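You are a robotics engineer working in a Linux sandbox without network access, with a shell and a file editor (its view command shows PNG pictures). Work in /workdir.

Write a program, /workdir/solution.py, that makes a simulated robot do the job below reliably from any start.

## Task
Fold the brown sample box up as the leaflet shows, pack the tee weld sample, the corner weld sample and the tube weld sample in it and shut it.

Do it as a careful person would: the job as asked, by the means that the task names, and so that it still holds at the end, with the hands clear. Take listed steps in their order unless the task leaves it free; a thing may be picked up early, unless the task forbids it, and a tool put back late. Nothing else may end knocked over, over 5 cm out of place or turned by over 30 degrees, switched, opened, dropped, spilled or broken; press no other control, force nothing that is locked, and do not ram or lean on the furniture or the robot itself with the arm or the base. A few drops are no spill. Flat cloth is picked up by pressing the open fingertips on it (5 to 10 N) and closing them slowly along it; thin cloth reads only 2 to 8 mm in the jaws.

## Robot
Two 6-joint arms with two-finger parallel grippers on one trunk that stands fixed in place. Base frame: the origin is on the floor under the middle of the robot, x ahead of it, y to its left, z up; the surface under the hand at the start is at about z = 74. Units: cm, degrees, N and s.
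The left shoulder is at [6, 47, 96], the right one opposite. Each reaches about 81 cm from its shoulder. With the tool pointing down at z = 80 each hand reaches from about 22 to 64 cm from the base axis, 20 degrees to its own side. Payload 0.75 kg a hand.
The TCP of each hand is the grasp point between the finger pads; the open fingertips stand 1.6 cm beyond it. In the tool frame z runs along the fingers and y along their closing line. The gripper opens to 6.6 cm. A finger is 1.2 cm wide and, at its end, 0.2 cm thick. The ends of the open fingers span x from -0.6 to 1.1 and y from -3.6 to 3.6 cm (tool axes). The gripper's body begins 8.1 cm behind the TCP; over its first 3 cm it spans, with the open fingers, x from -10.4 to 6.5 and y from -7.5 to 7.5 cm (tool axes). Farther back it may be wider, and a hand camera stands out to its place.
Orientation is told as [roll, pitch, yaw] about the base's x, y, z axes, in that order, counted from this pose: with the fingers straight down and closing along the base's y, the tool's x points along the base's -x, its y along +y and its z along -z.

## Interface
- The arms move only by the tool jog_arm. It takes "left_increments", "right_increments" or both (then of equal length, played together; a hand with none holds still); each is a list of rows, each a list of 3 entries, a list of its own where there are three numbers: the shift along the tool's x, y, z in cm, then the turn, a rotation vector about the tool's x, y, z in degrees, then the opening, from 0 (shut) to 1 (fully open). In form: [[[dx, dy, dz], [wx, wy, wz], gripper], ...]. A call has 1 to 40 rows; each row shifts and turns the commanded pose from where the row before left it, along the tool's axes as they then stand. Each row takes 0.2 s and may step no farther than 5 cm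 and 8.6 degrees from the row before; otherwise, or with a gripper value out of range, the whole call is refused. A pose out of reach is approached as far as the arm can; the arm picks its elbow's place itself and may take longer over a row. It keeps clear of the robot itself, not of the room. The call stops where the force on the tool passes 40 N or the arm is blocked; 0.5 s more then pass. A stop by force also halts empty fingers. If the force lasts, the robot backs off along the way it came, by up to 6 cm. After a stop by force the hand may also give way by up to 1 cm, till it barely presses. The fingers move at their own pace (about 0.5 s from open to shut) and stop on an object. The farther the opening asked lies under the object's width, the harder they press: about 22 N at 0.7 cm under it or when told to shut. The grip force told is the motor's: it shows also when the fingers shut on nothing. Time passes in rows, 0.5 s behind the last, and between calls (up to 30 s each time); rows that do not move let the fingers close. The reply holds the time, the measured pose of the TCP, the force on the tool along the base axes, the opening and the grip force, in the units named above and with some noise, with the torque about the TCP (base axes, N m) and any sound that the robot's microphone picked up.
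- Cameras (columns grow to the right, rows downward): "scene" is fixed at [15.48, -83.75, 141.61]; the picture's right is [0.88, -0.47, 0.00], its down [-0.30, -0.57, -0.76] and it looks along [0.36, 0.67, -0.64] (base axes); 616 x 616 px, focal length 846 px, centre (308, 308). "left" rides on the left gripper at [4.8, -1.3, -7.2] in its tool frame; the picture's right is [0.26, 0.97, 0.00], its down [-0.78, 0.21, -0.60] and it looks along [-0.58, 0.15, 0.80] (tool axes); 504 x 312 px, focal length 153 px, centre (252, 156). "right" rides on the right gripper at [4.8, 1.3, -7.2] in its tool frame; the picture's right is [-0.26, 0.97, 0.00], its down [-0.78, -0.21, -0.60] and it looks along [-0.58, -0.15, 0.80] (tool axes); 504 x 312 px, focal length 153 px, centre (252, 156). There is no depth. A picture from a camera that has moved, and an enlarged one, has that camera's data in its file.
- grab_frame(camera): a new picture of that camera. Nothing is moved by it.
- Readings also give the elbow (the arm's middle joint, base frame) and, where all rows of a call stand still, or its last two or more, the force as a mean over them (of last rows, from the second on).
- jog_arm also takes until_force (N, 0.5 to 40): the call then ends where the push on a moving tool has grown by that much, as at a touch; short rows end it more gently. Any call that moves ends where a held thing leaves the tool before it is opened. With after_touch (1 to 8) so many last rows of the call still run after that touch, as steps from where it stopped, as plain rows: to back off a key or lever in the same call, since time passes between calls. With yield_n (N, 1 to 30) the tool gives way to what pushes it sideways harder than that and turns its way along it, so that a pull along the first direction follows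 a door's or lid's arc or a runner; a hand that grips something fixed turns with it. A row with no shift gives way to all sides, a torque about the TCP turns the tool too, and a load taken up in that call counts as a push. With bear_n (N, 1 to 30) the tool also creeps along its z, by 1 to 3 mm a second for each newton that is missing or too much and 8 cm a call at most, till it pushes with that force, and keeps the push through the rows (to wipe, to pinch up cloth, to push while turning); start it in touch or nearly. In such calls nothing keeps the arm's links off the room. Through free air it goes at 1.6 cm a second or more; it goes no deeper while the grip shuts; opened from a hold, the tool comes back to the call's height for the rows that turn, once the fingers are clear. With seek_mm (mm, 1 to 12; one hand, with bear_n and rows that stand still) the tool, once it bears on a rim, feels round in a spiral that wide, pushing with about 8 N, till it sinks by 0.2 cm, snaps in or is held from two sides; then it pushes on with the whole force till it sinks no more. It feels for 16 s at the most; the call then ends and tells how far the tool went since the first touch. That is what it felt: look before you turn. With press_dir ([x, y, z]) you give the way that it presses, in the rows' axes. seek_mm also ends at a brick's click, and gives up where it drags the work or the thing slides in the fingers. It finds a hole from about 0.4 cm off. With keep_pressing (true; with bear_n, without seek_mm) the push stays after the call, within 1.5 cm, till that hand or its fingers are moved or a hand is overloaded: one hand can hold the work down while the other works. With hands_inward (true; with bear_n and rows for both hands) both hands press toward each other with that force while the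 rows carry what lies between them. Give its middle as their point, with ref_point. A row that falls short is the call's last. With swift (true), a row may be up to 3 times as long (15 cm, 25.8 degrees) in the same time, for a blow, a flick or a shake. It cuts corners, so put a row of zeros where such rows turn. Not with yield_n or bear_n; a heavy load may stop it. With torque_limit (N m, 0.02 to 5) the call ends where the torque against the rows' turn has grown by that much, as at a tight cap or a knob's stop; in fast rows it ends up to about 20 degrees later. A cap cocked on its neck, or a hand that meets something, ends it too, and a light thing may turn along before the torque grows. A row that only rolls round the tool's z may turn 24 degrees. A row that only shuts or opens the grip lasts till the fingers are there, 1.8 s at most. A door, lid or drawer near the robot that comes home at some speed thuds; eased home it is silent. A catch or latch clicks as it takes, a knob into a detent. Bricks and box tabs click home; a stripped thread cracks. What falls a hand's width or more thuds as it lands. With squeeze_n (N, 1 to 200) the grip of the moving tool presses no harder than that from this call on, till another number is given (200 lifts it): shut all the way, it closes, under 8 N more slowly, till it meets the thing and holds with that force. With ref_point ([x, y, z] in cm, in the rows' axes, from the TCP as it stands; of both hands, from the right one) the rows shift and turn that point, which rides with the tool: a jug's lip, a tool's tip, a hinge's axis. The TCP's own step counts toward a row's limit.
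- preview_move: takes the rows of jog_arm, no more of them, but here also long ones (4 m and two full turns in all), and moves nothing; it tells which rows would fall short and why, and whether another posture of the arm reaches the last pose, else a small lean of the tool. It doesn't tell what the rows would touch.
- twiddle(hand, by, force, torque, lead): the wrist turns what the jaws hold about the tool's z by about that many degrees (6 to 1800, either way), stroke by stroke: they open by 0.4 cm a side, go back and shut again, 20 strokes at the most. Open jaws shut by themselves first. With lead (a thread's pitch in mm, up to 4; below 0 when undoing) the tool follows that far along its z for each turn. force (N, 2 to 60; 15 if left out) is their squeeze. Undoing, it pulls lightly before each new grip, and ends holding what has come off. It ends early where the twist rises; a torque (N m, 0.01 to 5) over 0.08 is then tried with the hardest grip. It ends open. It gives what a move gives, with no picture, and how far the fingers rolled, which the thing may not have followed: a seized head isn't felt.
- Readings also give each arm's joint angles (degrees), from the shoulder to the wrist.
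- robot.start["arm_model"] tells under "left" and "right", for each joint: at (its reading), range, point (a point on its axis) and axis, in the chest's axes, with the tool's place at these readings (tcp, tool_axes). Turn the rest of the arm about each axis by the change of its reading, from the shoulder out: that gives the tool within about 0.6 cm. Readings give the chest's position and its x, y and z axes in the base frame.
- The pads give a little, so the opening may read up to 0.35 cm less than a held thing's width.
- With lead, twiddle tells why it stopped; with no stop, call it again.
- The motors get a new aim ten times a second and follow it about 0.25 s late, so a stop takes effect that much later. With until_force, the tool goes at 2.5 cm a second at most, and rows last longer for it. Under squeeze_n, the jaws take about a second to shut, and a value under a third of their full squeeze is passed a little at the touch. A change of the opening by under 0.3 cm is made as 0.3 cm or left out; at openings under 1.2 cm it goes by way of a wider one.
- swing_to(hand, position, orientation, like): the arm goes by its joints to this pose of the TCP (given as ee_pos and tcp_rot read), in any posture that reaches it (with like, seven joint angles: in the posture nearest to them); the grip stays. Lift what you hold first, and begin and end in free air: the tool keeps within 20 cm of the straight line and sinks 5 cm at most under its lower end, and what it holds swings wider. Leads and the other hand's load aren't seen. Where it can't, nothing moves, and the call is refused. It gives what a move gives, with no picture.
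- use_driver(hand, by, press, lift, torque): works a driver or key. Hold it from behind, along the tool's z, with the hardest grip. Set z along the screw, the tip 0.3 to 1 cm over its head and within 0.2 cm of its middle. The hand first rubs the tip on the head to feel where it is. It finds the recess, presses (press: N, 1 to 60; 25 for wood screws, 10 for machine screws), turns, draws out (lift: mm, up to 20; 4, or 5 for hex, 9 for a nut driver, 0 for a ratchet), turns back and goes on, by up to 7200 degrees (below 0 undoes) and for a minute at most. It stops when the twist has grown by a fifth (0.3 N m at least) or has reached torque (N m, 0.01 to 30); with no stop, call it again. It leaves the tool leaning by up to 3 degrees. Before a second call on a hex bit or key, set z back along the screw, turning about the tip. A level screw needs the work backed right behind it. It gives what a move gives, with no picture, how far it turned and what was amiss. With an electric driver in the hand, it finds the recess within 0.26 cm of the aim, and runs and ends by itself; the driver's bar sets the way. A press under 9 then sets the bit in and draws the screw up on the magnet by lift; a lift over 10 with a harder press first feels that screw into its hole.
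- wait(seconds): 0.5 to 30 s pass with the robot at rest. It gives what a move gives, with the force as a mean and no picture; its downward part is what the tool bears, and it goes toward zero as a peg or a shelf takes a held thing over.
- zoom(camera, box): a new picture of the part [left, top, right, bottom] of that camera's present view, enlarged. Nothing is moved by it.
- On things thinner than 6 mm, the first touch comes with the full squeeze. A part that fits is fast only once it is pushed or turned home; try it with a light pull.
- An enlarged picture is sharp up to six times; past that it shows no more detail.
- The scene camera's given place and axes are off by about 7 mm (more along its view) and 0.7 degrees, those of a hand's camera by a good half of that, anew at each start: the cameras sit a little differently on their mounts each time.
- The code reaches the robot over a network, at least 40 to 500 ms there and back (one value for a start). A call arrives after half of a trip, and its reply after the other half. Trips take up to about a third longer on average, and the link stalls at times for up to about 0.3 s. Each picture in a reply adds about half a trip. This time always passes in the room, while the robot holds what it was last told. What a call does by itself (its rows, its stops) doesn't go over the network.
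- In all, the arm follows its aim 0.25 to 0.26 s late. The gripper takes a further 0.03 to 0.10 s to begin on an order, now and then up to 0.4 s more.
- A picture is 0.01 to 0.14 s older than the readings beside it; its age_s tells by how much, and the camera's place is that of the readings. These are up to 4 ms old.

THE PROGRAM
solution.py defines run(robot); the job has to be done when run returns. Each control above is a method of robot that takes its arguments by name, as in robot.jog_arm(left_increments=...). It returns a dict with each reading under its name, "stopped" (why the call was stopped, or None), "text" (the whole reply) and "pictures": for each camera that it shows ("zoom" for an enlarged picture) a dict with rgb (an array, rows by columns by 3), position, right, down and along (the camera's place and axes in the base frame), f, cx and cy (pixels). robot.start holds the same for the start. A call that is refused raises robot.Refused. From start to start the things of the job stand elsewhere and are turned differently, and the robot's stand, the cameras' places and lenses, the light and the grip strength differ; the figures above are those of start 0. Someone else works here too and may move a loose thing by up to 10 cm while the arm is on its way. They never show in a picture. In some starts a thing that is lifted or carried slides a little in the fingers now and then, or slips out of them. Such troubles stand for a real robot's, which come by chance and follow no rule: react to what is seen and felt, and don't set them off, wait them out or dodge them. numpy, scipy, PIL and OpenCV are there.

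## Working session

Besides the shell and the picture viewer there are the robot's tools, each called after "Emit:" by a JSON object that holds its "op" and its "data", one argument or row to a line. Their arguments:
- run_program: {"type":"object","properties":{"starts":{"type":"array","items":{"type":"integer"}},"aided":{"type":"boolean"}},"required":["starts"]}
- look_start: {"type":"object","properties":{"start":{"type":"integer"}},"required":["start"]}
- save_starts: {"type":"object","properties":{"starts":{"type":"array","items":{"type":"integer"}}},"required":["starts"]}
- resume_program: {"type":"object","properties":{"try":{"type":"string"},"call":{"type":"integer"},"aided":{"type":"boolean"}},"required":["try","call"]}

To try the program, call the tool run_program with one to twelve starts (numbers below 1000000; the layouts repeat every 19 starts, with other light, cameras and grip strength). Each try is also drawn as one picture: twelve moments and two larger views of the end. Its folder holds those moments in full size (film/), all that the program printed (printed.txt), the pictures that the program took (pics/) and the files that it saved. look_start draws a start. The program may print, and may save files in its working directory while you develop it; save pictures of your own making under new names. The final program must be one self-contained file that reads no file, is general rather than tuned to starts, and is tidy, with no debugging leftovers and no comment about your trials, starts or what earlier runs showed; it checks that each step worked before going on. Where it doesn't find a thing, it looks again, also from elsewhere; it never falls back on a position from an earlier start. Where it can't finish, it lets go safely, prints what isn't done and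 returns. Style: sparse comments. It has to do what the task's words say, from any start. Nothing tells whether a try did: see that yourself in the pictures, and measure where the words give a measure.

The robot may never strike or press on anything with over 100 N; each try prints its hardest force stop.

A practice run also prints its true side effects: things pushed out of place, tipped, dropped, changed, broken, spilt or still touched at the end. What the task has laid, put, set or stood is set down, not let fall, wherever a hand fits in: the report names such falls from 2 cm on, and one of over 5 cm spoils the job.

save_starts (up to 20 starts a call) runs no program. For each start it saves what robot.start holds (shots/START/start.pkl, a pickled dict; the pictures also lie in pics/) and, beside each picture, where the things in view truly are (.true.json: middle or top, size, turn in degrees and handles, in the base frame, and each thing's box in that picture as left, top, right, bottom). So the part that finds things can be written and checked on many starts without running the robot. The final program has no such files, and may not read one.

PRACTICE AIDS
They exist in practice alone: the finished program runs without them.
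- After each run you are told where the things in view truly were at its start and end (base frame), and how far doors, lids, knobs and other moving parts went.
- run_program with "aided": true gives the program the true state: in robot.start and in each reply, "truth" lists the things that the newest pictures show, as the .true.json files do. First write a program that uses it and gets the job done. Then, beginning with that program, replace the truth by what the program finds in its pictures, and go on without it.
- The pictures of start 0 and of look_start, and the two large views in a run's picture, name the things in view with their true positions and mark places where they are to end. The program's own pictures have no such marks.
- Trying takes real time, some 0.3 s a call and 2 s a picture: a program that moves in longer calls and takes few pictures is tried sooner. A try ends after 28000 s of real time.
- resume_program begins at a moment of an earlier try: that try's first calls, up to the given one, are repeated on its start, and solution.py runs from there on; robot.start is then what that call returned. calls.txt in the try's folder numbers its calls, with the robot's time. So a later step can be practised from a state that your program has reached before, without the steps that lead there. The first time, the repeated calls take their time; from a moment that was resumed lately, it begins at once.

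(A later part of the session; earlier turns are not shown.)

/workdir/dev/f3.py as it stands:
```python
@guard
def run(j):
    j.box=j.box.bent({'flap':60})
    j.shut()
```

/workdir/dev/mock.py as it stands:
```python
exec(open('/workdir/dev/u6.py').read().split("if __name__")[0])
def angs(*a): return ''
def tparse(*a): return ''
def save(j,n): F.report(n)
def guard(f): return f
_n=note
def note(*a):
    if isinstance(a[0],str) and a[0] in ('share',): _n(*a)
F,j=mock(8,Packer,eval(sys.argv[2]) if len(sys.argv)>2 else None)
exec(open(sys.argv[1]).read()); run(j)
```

```bash
cd /workdir; wc -l src/*.py dev/dbg.py dev/f1.py dev/f3.py dev/mock.py; cat src/a_math.py src/b_arm.py src/c_box.py
```

```text
   67 src/a_math.py
  243 src/b_arm.py
   97 src/c_box.py
  231 src/d_sight.py
  190 src/e_job.py
  361 src/f_fold.py
  225 src/g_lid.py
   41 src/h_pack.py
   67 dev/dbg.py
    9 dev/f1.py
    4 dev/f3.py
   10 dev/mock.py
 1545 total
import re
from itertools import product

import numpy as np
import cv2
from scipy.ndimage import distance_transform_edt, map_coordinates
from scipy.optimize import least_squares
from scipy.spatial.transform import Rotation

HANDS = ('left', 'right')
UP = np.array([0., 0., 1.])


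def vec(*a):
    return np.array(a, float)


def unit(v):
    v = np.asarray(v, float)
    return v / np.linalg.norm(v)


def sin(deg):
    return np.sin(np.radians(deg))


def cos(deg):
    return np.cos(np.radians(deg))


def turn(deg):
    return cv2.Rodrigues(np.radians(np.asarray(deg, float)))[0]


def turn_of(R):
    return np.degrees(Rotation.from_matrix(R).as_rotvec())


def wrap(deg):
    return (deg + 180) % 360 - 180


def rx(deg):
    c, s = cos(deg), sin(deg)
    return np.array([[1, 0, 0], [0, c, -s], [0, s, c]])


def ry(deg):
    c, s = cos(deg), sin(deg)
    return np.array([[c, 0, s], [0, 1, 0], [-s, 0, c]])


def rz(deg):
    c, s = cos(deg), sin(deg)
    return np.array([[c, -s, 0], [s, c, 0], [0, 0, 1]])


def axes(z, y):
    z = unit(z)
    y = unit(y - z * np.dot(y, z))
    return np.stack([np.cross(y, z), y, z], 1)


class Trouble(Exception):
    pass


# ---------------------------------------------------------------- arms

DOWN = np.diag([-1., 1., -1.])
UPPER, UPPER_BEND, FORE, WRIST = 30.59, 11.23, 30.0, 19.98
TIP = vec(0.45, 0, 1.61)
SPAN = 6.6
FRICTION = vec(0.28, 0.7, 0.55, 0.1, 0.13, 0.24)
STIFFNESS = vec(43, 265, 227, 10, 37, 10.4)
LIMITS = np.array([[-170, 170], [-100, 68], [5, 174], [-170, 170], [5, 123], [-171, 171]])
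HAND_BALLS = np.array([(-0.45, 0, -11.7, 3.8), (-0.45, 4.8, -11.7, 3.3), (-0.45, -4.8, -11.7, 3.3), (4.5, 0, -9.4, 2.0),
                       (-8.7, 0, -13.2, 3.2), (-4.5, 0, -15, 2.5), (-0.45, 0, -17, 3.6), (-0.45, 0, -21.6, 3.6)])
FINGER_BALLS = np.array([(0, 0, -1.2, 0.8), (0, 0.2, -3.2, 1.5), (-0.2, 0.6, -6.2, 2.5)])


class Arm:
    """Kinematics and state of one arm. Poses are those of the middle of the fingertips."""

    def __init__(self, name, reading):
        self.name = name
        self.side = 1 if name == 'left' else -1
        self.shoulder = np.add(reading['chest position'], reading['arm_model'][name]['point'][1])
        self.offset, self.mount = np.zeros(6), np.zeros(6)
        self.heading, self.drift = np.zeros(6), np.zeros(6)
        self.read(reading)
        picture, (p, R) = reading['pictures'][name], self.told
        self.camera = ((picture['position'] - p) @ R - TIP, R.T @ np.stack([picture[k] for k in ('right', 'down', 'along')], 1))
        self.cmd = self.told
        self.grip = min(1., self.gap / SPAN)
        self.goal = self.pose()
        self.push = np.zeros(3)
        self.bend = np.zeros(6)

    def read(self, r):
        a, s = r[self.name + '_joint angles'], -self.side
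        rough = vec(s * a[0], a[1], a[3], s * a[4], a[5], s * a[6])
        R = Rotation.from_euler('xyz', r[self.name + '_tcp_rot'], degrees=True).as_matrix() @ DOWN
        self.told = (vec(*r[self.name + '_ee_pos']), R)
        fine = self.ik(self.told[0] + R @ TIP, R, rough)
        self.q = fine if fine is not None and np.abs(fine - rough).max() < 0.4 else rough
        self.gap = r[self.name + '_finger_gap']
        self.force = vec(*r[self.name + '_wrist_force'])

    def chain(self, q):
        A = rz(q[0])
        elbow = self.shoulder + A @ ry(q[1] + UPPER_BEND)[:, 2] * UPPER
        F = A @ ry(q[1] + q[2] - 90)
        return elbow, elbow + F[:, 0] * FORE, F @ rx(q[3]) @ ry(q[4]) @ rx(q[5]) @ ry(90)

    def fk(self, q):
        _, wrist, R = self.chain(q)
        return wrist + R @ (TIP + [0, 0, WRIST]), R

    def ik(self, p, R, near):
        d = p - R @ (TIP + [0, 0, WRIST]) - self.shoulder
        r, far = np.hypot(d[0], d[1]), np.linalg.norm(d)
        if not 8 < far < UPPER + FORE - 0.1:
            return None
        waist = np.degrees(np.arctan2(d[1], d[0]))
        upper = np.degrees(np.arctan2(r, d[2]) - np.arccos((UPPER**2 + far**2 - FORE**2) / (2 * UPPER * far)))
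        bend = 180 - np.degrees(np.arccos((UPPER**2 + FORE**2 - far**2) / (2 * UPPER * FORE)))
        M = (rz(waist) @ ry(upper + bend - 90)).T @ R @ ry(-90)
        options = []
        for s in (1, -1):
            w = np.degrees([np.arctan2(s * M[1, 0], -s * M[2, 0]), s * np.arccos(np.clip(M[0, 0], -1, 1)),
                            np.arctan2(s * M[0, 1], s * M[0, 2])])
            options.append(np.r_[waist, upper - UPPER_BEND, bend + UPPER_BEND, near[3:] + wrap(w - near[3:])])
        return min(options, key=lambda q: np.abs(q - near).sum())

    def solve(self, p, R):
        """The joint angles for a pose with the wrist bent the usual way, or None."""
        q = self.ik(p, R, vec(0, 0, 0, 0, 400, 0))
        if q is not None:
            q = wrap(q)
            if q[4] < 0:
                q[3:] = wrap(q[3] + 180), -q[4], wrap(q[5] + 180)
        return q

    def ease(self, q):
        """How many degrees a posture stays away from the joints' ends and from a stretched arm or wrist."""
        return -99 if q is None else min((q - LIMITS[:, 0]).min(), (LIMITS[:, 1] - q).min(), q[2] - 25, q[4] - 12)

    def balls(self, q, grip):
        elbow, wrist, R = self.chain(q)
        half = FINGER_BALLS + [0, grip * SPAN / 2, 0, 0]
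        hand = np.r_[half, half * [1, -1, 1, 1], HAND_BALLS]
        hand[:, :3] = wrist + (hand[:, :3] + TIP + [0, 0, WRIST]) @ R.T
        return np.r_[hand, [(*(wrist + (elbow - wrist) * t), 4.5) for t in (0.25, 0.5, 0.75, 1)]]

    def bodies(self, q, grip, push=None):
        """The arm's balls where it truly is, and where its command puts it for the robot's own guard."""
        bend = self.give(q, push) if push is not None and np.linalg.norm(push) > 4 else 0
        return np.array([self.balls(q, grip), self.balls(q - self.offset + bend + [0, -1, -0.5, 0, 0, 0], grip)])

    def pose(self):
        return self.fk(self.q + self.offset)

    def give(self, q, push):
        """How far the joints yield when the fingertips push with this force."""
        tips = np.array([self.fk(nudged)[0] for nudged in q + 0.01 * np.eye(7, 6)])
        J = (tips[:6] - tips[6]) / np.radians(0.01) / 100
        return np.degrees(J @ push / STIFFNESS)

    def spring(self, push):
        """How far this push would move the fingertips if nothing stood against it."""
        q = self.q + self.offset
        return (self.fk(q + 0.1 * self.give(q, push))[0] - self.fk(q)[0]) * 10

    def trail(self, q):
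        """How far the command has to lead the joints, for their weight and for their friction on the present heading."""
        elbow, wrist, R = self.chain(q)
        load = (1.5 * (elbow - self.shoulder) + wrist - elbow + 5 * R[:, 2]) @ rz(q[0])[:, 0] / 40 - 1.37
        sag = vec(0, -1.15 - 0.7 * load, -0.45, np.cross(R[:, 2], UP) @ (wrist - elbow) / 21, 0, 0)
        return sag + self.drift + (FRICTION + vec(0, 0.5 * load, 0, 0, 0, 0)) * self.heading

    def orders(self, path, gently=False):
        """The poses to command for a path, with the joints' sag, friction and give made up for."""
        q, out = self.q, []
        for p, R, grip, push in path:
            want = self.ik(p, R, q + self.offset)
            if want is None:
                raise Trouble('the %s hand cannot reach %s' % (self.name, np.round(p)))
            bend = self.give(want, push) if push.any() else np.zeros(6)
            want = want - self.offset
            drive = want - q + (bend - self.bend) * (np.abs(want - q) < 0.03) * ((FRICTION < 0.3) | (np.linalg.norm(push) > 8))
            swing = 0.25 if gently else 2
            self.heading = np.clip(self.heading + np.clip(drive / 0.06, -swing, swing), -1, 1)
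            q, self.bend, self.push, self.goal, self.grip = want, bend, push, (p, R), grip
            P, Q = self.fk(q + bend + self.trail(q))
            out.append((P - Q @ TIP, Q, grip))
        return out

    def rows(self, orders):
        out = []
        for P, Q, grip in orders:
            p, R = self.cmd
            out.append([(R.T @ (P - p)).tolist(), turn_of(R.T @ Q).tolist(), float(grip)])
            self.cmd = (P, Q)
        return out

    def resume(self):
        self.cmd, self.goal, self.heading = self.told, self.pose(), np.zeros(6)
        self.push, self.bend = np.zeros(3), np.zeros(6)

    def lag(self):
        q = self.ik(self.cmd[0] + self.cmd[1] @ TIP, self.cmd[1], self.q)
        return np.zeros(6) if q is None else q - self.q

    def learn_sag(self, before):
        moved = (np.abs(self.q - before) > 1.0) & (np.abs(self.heading) > 0.99)
        self.drift = self.drift + 0.4 * moved * np.clip(self.lag() - self.trail(self.q), -1, 1)


class Rig:
    def __init__(self, robot):
        self.robot = robot
        self.arms = {h: Arm(h, robot.start) for h in HANDS}
        self.reply, self.heard = robot.start, ''

    def __getitem__(self, hand):
        return self.arms[hand]

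    def take(self, reply):
        self.reply = reply
        self.heard += ' '.join(re.findall(r'heard:(.*)', reply['text']))
        for arm in self.arms.values():
            arm.read(reply)

    def move(self, ways, step=1.5, spin=6., free=False, rest=0, **options):
        """Moves the hands together through their waypoints (p, R, opening, push); None keeps a value."""
        last = {h: (*self[h].goal, self[h].grip, self[h].push) for h in ways}
        paths = {h: [] for h in ways}
        for k in range(max(map(len, ways.values()))):
            ends, n = {}, 1
            for h, way in ways.items():
                point = tuple(way[k]) if k < len(way) else ()
                ends[h] = [old if new is None else new for old, new in zip(last[h], (point + (None,) * 4))]
                n = max(n, int(np.ceil(max(np.linalg.norm(ends[h][0] - last[h][0]) / step,
                                           np.linalg.norm(turn_of(last[h][1].T @ ends[h][1])) / spin,
                                           np.linalg.norm(ends[h][3] - last[h][3]) / 3))))
            for h, (P, Q, G, F) in ends.items():
                p, R, g, f = last[h]
                w = turn_of(R.T @ Q)
                paths[h] += [(p + (P - p) * t, R @ turn(w * t), g + (G - g) * t, f + (F - f) * t)
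                             for t in np.arange(1, n + 1) / n]
                last[h] = (P, Q, G, F)
        return self.play({h: path + path[-1:] * rest for h, path in paths.items()}, free, **options)

    def play(self, paths, free=False, gently=False, **options):
        before = {h: self[h].q for h in paths}
        orders = {h: self[h].orders(path, gently) for h, path in paths.items()}
        while any(orders.values()):
            standing = {h: (*self[h].cmd, self[h].grip) for h in HANDS}
            self.take(self.robot.jog_arm(**{h + '_increments': self[h].rows(todo[:40]) for h, todo in orders.items()}, **options))
            stop = self.reply['stopped']
            if stop and 'left the tool' in stop:
                note('  go on:', stop[:60])
                orders = self.catch_up(orders, standing, int(re.search(r'row (\d+)', stop).group(1)) - 1)
            elif stop or 'out of reach' in self.reply['text']:
                note('stopped:', stop)
                for arm in self.arms.values():
                    arm.resume()
                raise Trouble('a hand was stopped')
            else:
                orders = {h: todo[40:] for h, todo in orders.items()}
        for h in paths if free else ():
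            self[h].learn_sag(before[h])

    def catch_up(self, orders, standing, done):
        """The orders left after a stop, which has set both commands to the measured poses."""
        count = len(next(iter(orders.values()))) - done
        rest = {h: orders[h][done:] if h in orders else [standing[h]] * count for h in HANDS}
        for h, todo in rest.items():
            (p, R), (P, Q, grip) = self[h].told, todo[0]
            self[h].cmd = (p, R)
            todo[:0] = [(p + (P - p) * t, R @ turn(turn_of(R.T @ Q) * t), grip) for t in (0.25, 0.5, 0.75)]
        return rest

    def swing(self, hand, p, R):
        arm = self[hand]
        q = arm.ik(p, R, arm.q + arm.offset)
        if q is None:
            raise Trouble('the %s hand cannot reach %s' % (hand, np.round(p)))
        P, Q = arm.fk(q - arm.offset)
        P, s = P - Q @ TIP, -arm.side
        rpy = Rotation.from_matrix(Q @ DOWN.T).as_euler('xyz', degrees=True)
        self.take(self.robot.swing_to(hand=hand, position=P.tolist(), orientation=rpy.tolist(),
                                      like=[s * q[0], q[1], 0., q[2], s * q[3], q[4], s * q[5]]))
        arm.resume()
        if not self.reply['stopped']:
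            arm.cmd, arm.goal = (P, Q), (p, R)

    def settle(self, hands, within=0.12):
        for _ in range(3):
            off = [h for h in hands if np.linalg.norm(self[h].pose()[0] - self[h].goal[0]) > within]
            if not off:
                break
            for h in off:
                arm = self[h]
                miss = arm.ik(*arm.goal, arm.q + arm.offset) - arm.offset - arm.q
                arm.drift = arm.drift + 0.5 * np.clip(miss, -0.6, 0.6) * (miss * arm.heading > 0)
            self.move({h: [()] for h in off})


# ---------------------------------------------------------------- the box

TABLE = 74.0
HALF_CARD = 0.15
SIDE_X, SIDE_END, EAR_Y, WALL_Y, HEIGHT = 9.15, 13.05, 5.32, 5.65, 3.91
TOP_Y, INNER_Y, INNER_END = 9.56, 10.24, 13.81
WING_X, WING_END, FLAP_Y, FLAP_END = 8.77, 11.83, 19.87, 22.9


def mirrored(half):
    return half + [(-x, y) for x, y in half[::-1]]


def blank_panels():
    """Per panel: parent, direction away from its crease, the crease's distance, outline on the flat blank."""
    panels = {
        'base': (None, (0, -1), -WALL_Y, mirrored([(SIDE_X, -WALL_Y), (SIDE_X, WALL_Y)])),
        'front': ('base', (0, -1), WALL_Y, mirrored([(9.27, -TOP_Y), (9.27, -6.18), (SIDE_X, -WALL_Y)])),
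        'top': ('front', (0, -1), TOP_Y, mirrored([(8.85, -INNER_Y), (8.85, -TOP_Y)])),
        'inner': ('top', (0, -1), INNER_Y, mirrored([(8.56, -INNER_END), (8.85, -INNER_Y)])),
        'back': (None, (0, 1), WALL_Y, mirrored([(SIDE_X, WALL_Y), (SIDE_X, TOP_Y)])),
        'lid': ('back', (0, 1), TOP_Y, mirrored([(WING_X, TOP_Y), (WING_X, FLAP_Y)])),
        'flap': ('lid', (0, 1), FLAP_Y, mirrored([(8.2, FLAP_Y), (7.08, FLAP_END)]))}
    for s in (1, -1):
        for name, parent, away, crease, outline in (
                ('side', 'base', (s, 0), SIDE_X, [(SIDE_X, -5.33), (SIDE_END, -5.33), (SIDE_END, 5.33), (SIDE_X, 5.33)]),
                ('front ear', ('side', s), (0, -1), EAR_Y,
                 [(9.47, -10.27), (11.82, -10.27), (12.85, -8.28), (12.85, -EAR_Y), (9.47, -EAR_Y)]),
                ('back ear', ('side', s), (0, 1), EAR_Y, [(9.48, EAR_Y), (12.85, EAR_Y), (12.85, 7.95), (11.87, 9.9), (9.48, 9.9)]),
                ('tab', 'inner', None, 0, [(3.46, -14.11), (6.57, -14.11), (6.75, -INNER_END), (3.29, -INNER_END)]),
                ('wing', 'lid', (s, 0), WING_X, [(WING_X, 10.15), (9.35, 10.3), (9.97, 10.71), (10.61, 11.42), (11.23, 12.32),
                                                 (WING_END, 13.56), (WING_END, 17.94), (WING_X, 19.13)])):
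            panels[name, s] = (parent, away, crease, [(s * x, y) for x, y in outline][::s])
    return panels


class Panel:
    def __init__(self, parent, away, crease, outline):
        self.parent, self.away = parent, away and vec(*away, 0)
        self.pivot = away and self.away * crease + UP * HALF_CARD
        self.corners = np.c_[outline, np.full(len(outline), HALF_CARD)]
        sides = np.roll(self.corners, -1, 0) - self.corners
        self.normals = np.array([unit(np.cross(d, UP)) for d in sides])
        counts = (np.linalg.norm(sides, axis=1) / 0.4).astype(int)
        self.rim = np.array([a + d * (i + 0.5) / n for a, d, n in zip(self.corners, sides, counts) for i in range(n)])
        self.rim_normals = np.repeat(self.normals, counts, 0)
        middle = self.corners.mean(0)
        self.spots = np.r_[self.rim[::4], (self.rim[::10] + middle) / 2, [middle]]

    def holds(self, points):
        return (points @ self.normals.T < (self.corners * self.normals).sum(1)).all(-1)


PANELS = {name: Panel(*data) for name, data in blank_panels().items()}
CREASES = [name for name, panel in PANELS.items() if panel.away is not None]


class Box:
    """Place (x, y, yaw) and crease angles. Its own axes: X along the long side, Y towards the lid.
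    The angles of the base and the back wall both count from the table, about the crease between them."""

    def __init__(self, place, angles=()):
        self.place = np.array(place, float)
        self.angles = {**dict.fromkeys(CREASES, 0.), **dict(angles)}
        self.origin, self.axes = vec(*self.place[:2], TABLE), rz(self.place[2])

    def bent(self, angles):
        return Box(self.place, {**self.angles, **angles})

    def world(self, p):
        return self.origin + np.asarray(p, float) @ self.axes.T

    def local(self, p):
        return (np.asarray(p, float) - self.origin) @ self.axes

    def frames(self):
        frames = {None: (self.axes, self.origin)}
        for name, panel in PANELS.items():
            R, t = frames[panel.parent]
            if self.angles.get(name):
                Q = turn(np.cross(panel.away, UP) * self.angles[name])
                R, t = R @ Q, t + R @ (panel.pivot - Q @ panel.pivot)
            frames[name] = (R, t)
        del frames[None]
        return frames


def card_depth(frames, eye, rays):
    """How far along each ray the nearest panel lies."""
    depth = np.full(len(rays), np.inf)
    for name, (R, t) in frames.items():
        o, d = (eye - t) @ R, rays @ R
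        far = (HALF_CARD - o[2]) / np.where(np.abs(d[:, 2]) < 1e-6, 1e-6, d[:, 2])
        depth = np.where((far > 0) & (far < depth) & PANELS[name].holds(o + d * far[:, None]), far, depth)
    return depth
```

```bash
cd /workdir; cat src/d_sight.py
```

```text
# ---------------------------------------------------------------- pictures

FINGER_EDGES = [[(0.96, 3.27, 1.61), (1.52, 4.31, -1.)], [(0.96, 3.27, 1.61), (-0.06, 3.27, 1.61)],
                [(-0.06, 3.27, 1.61), (-0.96, 3.51, -1.)]]


def sample(image, uv, order=1):
    return map_coordinates(image, [uv[..., 1] - 0.5, uv[..., 0] - 0.5], order=order)


class View:
    """A picture, sorted into card and table, with the pose that its camera is believed to have."""

    def __init__(self, picture, arm=None):
        self.f, self.centre, self.arm = picture['f'], vec(picture['cx'], picture['cy']), arm
        self.eye = vec(*picture['position'])
        self.axes = np.stack([picture['right'], picture['down'], picture['along']], 1)
        self.given = (self.eye, self.axes)
        if arm:
            p, R = arm.told
            self.q, self.gap = arm.q, arm.gap
            self.given = ((self.eye - p) @ R - TIP, R.T @ self.axes)
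        self.rgb = picture['rgb'].astype(np.float32)
        r, g, b = cv2.split(cv2.GaussianBlur(self.rgb, (0, 0), 0.7))
        total = r + g + b + 1
        self.card = (r - b > 0.1 * total) & (r > g) & (g > b) & (r > 45)
        self.table = (g - r > 0.06 * total) & (b - r > 0.05 * total) & (total > 90)
        self.brown = self.card & (r - b > 0.15 * total)
        self.paper = (r >= b - 0.02 * total) & (r - b < 0.12 * total) & (total > 270)
        self.kind = self.card.astype(np.float32) - self.table
        self.tone = self.rgb[..., 0] - 0.3 * self.rgb[..., 2]

    def pose(self, mount, offset=None):
        eye, axes_ = self.given[0] + mount[:3], turn(mount[3:]) @ self.given[1]
        if self.arm:
            p, R = self.arm.fk(self.q + offset)
            eye, axes_ = p + R @ eye, R @ axes_
        return eye, axes_

    def project(self, points, pose=None):
        eye, axes_ = pose or (self.eye, self.axes)
        d = (points - eye) @ axes_
        return self.centre + self.f * d[..., :2] / np.maximum(d[..., 2:], 0.01)

    def rays(self, uv):
        return np.c_[(uv - self.centre) / self.f, np.ones(len(uv))] @ self.axes.T

    def shows(self, uv, margin=0):
        return ((uv > margin) & (uv < vec(*self.card.shape[::-1]) - margin)).all(-1)

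    def outline(self, frames):
        """Rim points that should stand out against the table: panel index, flat point, pixel and outward normal."""
        index, flat, here, beside, out = [], [], [], [], []
        for i, (name, (R, t)) in enumerate(frames.items()):
            rim, normals = PANELS[name].rim, PANELS[name].rim_normals
            along = np.cross(UP, normals)
            away = np.cross(along, rim - (self.eye - t) @ R)
            away *= np.sign((away * normals).sum(1))[:, None]
            points = rim + np.outer(np.sign(away[:, 2]), UP * HALF_CARD)
            index += [i] * len(rim)
            flat.append(points)
            for store, p in ((here, points), (beside, points + 0.01 * along), (out, points + 1e-3 * away)):
                store.append(self.project(p @ R.T + t))
        index, flat, uv = np.array(index), np.concatenate(flat), np.concatenate(here)
        n = (np.concatenate(beside) - uv)[:, ::-1] * [1, -1]
        n *= (np.sign((n * (np.concatenate(out) - uv)).sum(1)) / (np.linalg.norm(n, axis=1) + 1e-9))[:, None]
        keep = self.shows(uv, 4)
        for step in (0.5, 3.5):
            keep[keep] = np.isinf(card_depth(frames, self.eye, self.rays(uv[keep] + step * n[keep])))
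        return index[keep], flat[keep], uv[keep], n[keep]

    def edges(self, uv, n, reach):
        """The nearest step from card to table along each normal: how far off, and whether there is one."""
        s = np.arange(-reach - 3, reach + 3.1, 0.5)
        line = uv[:, None] + n[:, None] * s[:, None]
        kind, tone = sample(self.kind, line, 0), sample(self.tone, line)
        drop = np.maximum(tone[:, 5:-7] - tone[:, 7:-5], 0) * (kind[:, 1:-11] > 0) * (kind[:, 11:-1] < 0)
        s = s[6:-6]
        nearest = s[np.where(drop > 4, np.abs(s), np.inf).argmin(1)]
        drop = drop * (np.abs(s - nearest[:, None]) < 3.1)
        weight = np.maximum(drop - 0.6 * drop.max(1, initial=0)[:, None], 0)
        return weight @ s / (weight.sum(1) + 1e-9), drop.max(1, initial=0) > 4


def align(views, model, spread, reaches):
    """Fits model(x) -> (box, camera poses) to the outlines. Gives x, its covariance, and outline points matched and missed."""
    x, spread = np.zeros(len(spread)), np.array(spread, float)
    for reach in reaches:
        box, poses = model(x)
        frames, pairs = box.frames(), []
        for view, pose in zip(views, poses):
            view.eye, view.axes = pose
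            index, flat, uv, n = view.outline(frames)
            off, found = view.edges(uv, n, reach)
            pairs.append((index[found], flat[found], (uv + n * off[:, None])[found], n[found]))
        scale = max(0.5, reach / 5)

        def misses(x):
            box, poses = model(x)
            R, t = map(np.array, zip(*box.frames().values()))
            return np.concatenate([((view.project(np.einsum('nij,nj->ni', R[index], flat) + t[index], pose) - uv) * n).sum(1)
                                   for view, pose, (index, flat, uv, n) in zip(views, poses, pairs)])

        for _ in range(3):
            miss = misses(x)
            weight = 1 / (scale**2 + miss**2) / 4
            J = np.array([misses(x + 1e-3 * e) - miss for e in np.eye(len(x))]).T * 1e3
            cover = np.linalg.inv(J.T * weight @ J + np.diag(spread**-2))
            x = x - cover @ (J.T * weight @ miss + x / spread**2)
    box, poses = model(x)
    frames, matched, missed = box.frames(), 0, 0
    for view, pose in zip(views, poses):
        view.eye, view.axes = pose
        _, _, uv, n = view.outline(frames)
        off, found = view.edges(uv, n, 2)
        matched += (found & (np.abs(off) < 1.2)).sum()
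        missed += ((sample(view.kind, uv - 3 * n, 0) < 0) | (sample(view.kind, uv + 3 * n, 0) > 0)).sum()
    return x, cover, matched, missed


def place_camera(view, box, shift=2., twist=4., reaches=(40, 25, 15, 8, 4, 2, 2)):
    eye, axes_ = view.eye, view.axes
    return align([view], lambda x: (box, [(eye + x[:3], turn(x[3:]) @ axes_)]), [shift] * 3 + [twist] * 3, reaches)


def place_box(views, box, loose=(), shift=1., reaches=(16, 8, 4, 2, 2)):
    """The box as the views show it; loose tells how many degrees each uncertain crease may be off."""
    loose, poses = dict(loose), [(view.eye, view.axes) for view in views]

    def model(x):
        return Box(box.place + x[:3], {**box.angles, **{k: box.angles[k] + d for k, d in zip(loose, x[3:])}}), poses

    x, cover, matched, missed = align(views, model, [shift, shift, 4 * shift, *loose.values()], reaches)
    return model(x)[0], matched, missed


GRID = np.stack(np.meshgrid(np.arange(0, 110, 0.5), np.arange(-75, 75, 0.5), [TABLE], indexing='ij'), -1)[:, :, 0]


def from_above(view, image, height=0.):
    return sample(image.astype(np.float32), view.project(GRID + UP * height))


def blank_guesses(views):
    """The likeliest place of the flat blank, and the likeliest with the lid the other way."""
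    seen = sum(from_above(view, view.kind) for view in views)
    seen = np.pad(np.clip(seen, -1, 1), 54)
    cells = np.stack(np.meshgrid(*[np.arange(-54, 55) / 2] * 2, [0.], indexing='ij'), -1)[:, :, 0]
    guesses = []
    for yaw in range(0, 360, 4):
        shape = sum(panel.holds(cells @ rz(yaw)) for panel in PANELS.values()).clip(0, 1).astype(np.float32)
        score = cv2.matchTemplate(seen, 2 * shape - cv2.dilate(shape, np.ones((11, 11))), cv2.TM_CCORR)
        guesses.append((score.max(), *GRID[np.unravel_index(score.argmax(), score.shape)][:2], wrap(yaw)))
    best = max(guesses)
    return [Box(g[1:]) for g in (best, max(g for g in guesses if abs(wrap(g[3] - best[3])) > 120))]


def find_leaflet(views):
    """Balls that cover the leaflet's board, known by its two large drawings and its foot on the table; or None."""
    across = np.arange(-20.5, 21, 0.5)
    drawn = (np.abs(across + 9.7) < 5) | (np.abs(across - 10.4) < 5)
    rows = [('table', 0, -1.2, across), ('paper', 0, 0.9, across), ('brown', 4, 2.3, across[drawn]), ('paper', 4, 2.3, across[~drawn])]
    maps = [np.pad(np.max([from_above(v, getattr(v, kind), z) for v in views], 0), 44) for kind, z, _, _ in rows]
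    best = (0.,)
    for yaw in range(-180, 1, 3):
        score = 1
        for seen, (_, _, back, line) in zip(maps, rows):
            cells = np.round(2 * np.c_[line, np.full(len(line), back)] @ rz(yaw)[:2, :2].T).astype(int) + 44
            kernel = np.zeros((89, 89), np.float32)
            kernel[tuple(cells.T)] = 1
            score = score * cv2.matchTemplate(seen, kernel / kernel.sum(), cv2.TM_CCORR)
        best = max(best, (score.max(), *GRID[np.unravel_index(score.argmax(), score.shape)], yaw))
    note('leaflet', np.round(best, 2))
    if best[0] < 0.15:
        return None
    face = np.array([(a, 0.5 * b + 2, 0.866 * b - 1) for a in np.linspace(-19, 19, 11) for b in np.linspace(1, 28, 8)])
    return np.c_[vec(*best[1:4]) + face @ rz(best[4]).T, np.full(len(face), 3.3)]


def finger_edges(views):
    """Points on the edges of the open fingers: where they are on the hand, their pixels and normals."""
    view = views[0]
    image = np.median([v.rgb[..., 1] for v in views], 0)
    ends = np.array([np.multiply(edge, [1, s, 1]) - TIP for s in (1, -1) for edge in FINGER_EDGES])
    points = ends[:, :1] + np.linspace(0.2, 0.7, 8)[:, None] * (ends[:, 1:] - ends[:, :1])
    inside = np.repeat([[(0.35, 3.6 * s, 0.3) - TIP] for s in (1, -1)], 3, 0)
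    best = None
    for rise in np.arange(-1.2, 1.3, 0.2):
        pose = (view.given[0] + view.given[1][:, 2] * rise, view.given[1])
        uv = view.project(points, pose)
        n = np.array([unit(line[-1] - line[0])[::-1] * [1, -1] for line in uv])[:, None]
        n = n * np.sign(((uv - view.project(inside, pose)) * n).sum(-1))[..., None]
        shifts = np.stack(np.meshgrid(*[np.arange(-26, 27.)] * 2), -1).reshape(-1, 1, 1, 2)
        score = (sample(image, uv + shifts + 1.5 * n) - sample(image, uv + shifts - 1.5 * n)).clip(-40, 40).mean((1, 2))
        if best is None or score.max() > best[0]:
            best = (score.max(), uv + shifts[score.argmax()], n)
    _, uv, n = best
    s = np.arange(-3, 3.1, 0.25)
    line = sample(image, uv[..., None, :] + n[..., None, :] * s[:, None])
    rise = line[..., 4:] - line[..., :-4]
    weight = np.maximum(rise - 0.6 * rise.max(-1, keepdims=True), 1e-9)
    return points, uv + n * (weight @ s[2:-2] / weight.sum(-1))[..., None], n


def calibrate(arms, sightings, boxes):
    """Joint offsets, camera mounts and the blank's places from (view, covariance, index of the place) sightings."""
    fingers = {h: finger_edges([v for v, _, _ in sightings if v.arm is arms[h] and v.gap > 6.4]) for h in HANDS}
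    first = {h: next(v for v, _, _ in sightings if v.arm is arms[h]) for h in HANDS}
    noise = np.diag([0.08] * 3 + [0.2] * 3)**2
    whiten = [np.linalg.cholesky(np.linalg.inv(cover + noise)).T for _, cover, _ in sightings]
    spread = np.tile([2.5] * 6 + [0.5] * 3 + [0.4] * 3, 2)

    def misses(x):
        own = dict(zip(HANDS, x[:24].reshape(2, 2, 6)))
        out = [x[:24] / spread]
        for (view, _, k), W in zip(sightings, whiten):
            box, (offset, mount) = Box(boxes[k].place + x[24 + 3 * k:27 + 3 * k]), own[view.arm.name]
            eye, axes_ = view.pose(mount, offset)
            out.append(W @ np.r_[boxes[k].world(box.local(eye)) - view.eye, turn_of(boxes[k].axes @ box.axes.T @ axes_ @ view.axes.T)])
        for h, (points, uv, n) in fingers.items():
            view, mount = first[h], own[h][1]
            out.append(((view.project(points, (view.given[0] + mount[:3], turn(mount[3:]) @ view.given[1])) - uv) * n).sum(-1).ravel() / 2)
        return np.concatenate(out)

    fit = least_squares(misses, np.zeros(24 + 3 * len(boxes)), loss='soft_l1', f_scale=1.5)
    for h, (offset, mount) in zip(HANDS, fit.x[:24].reshape(2, 2, 6)):
        arms[h].offset, arms[h].mount = offset, mount
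    note('calibrated', fit.cost, 'of', len(fit.fun), fit.x)
    return [Box(box.place + d) for box, d in zip(boxes, fit.x[24:].reshape(-1, 3))]
```

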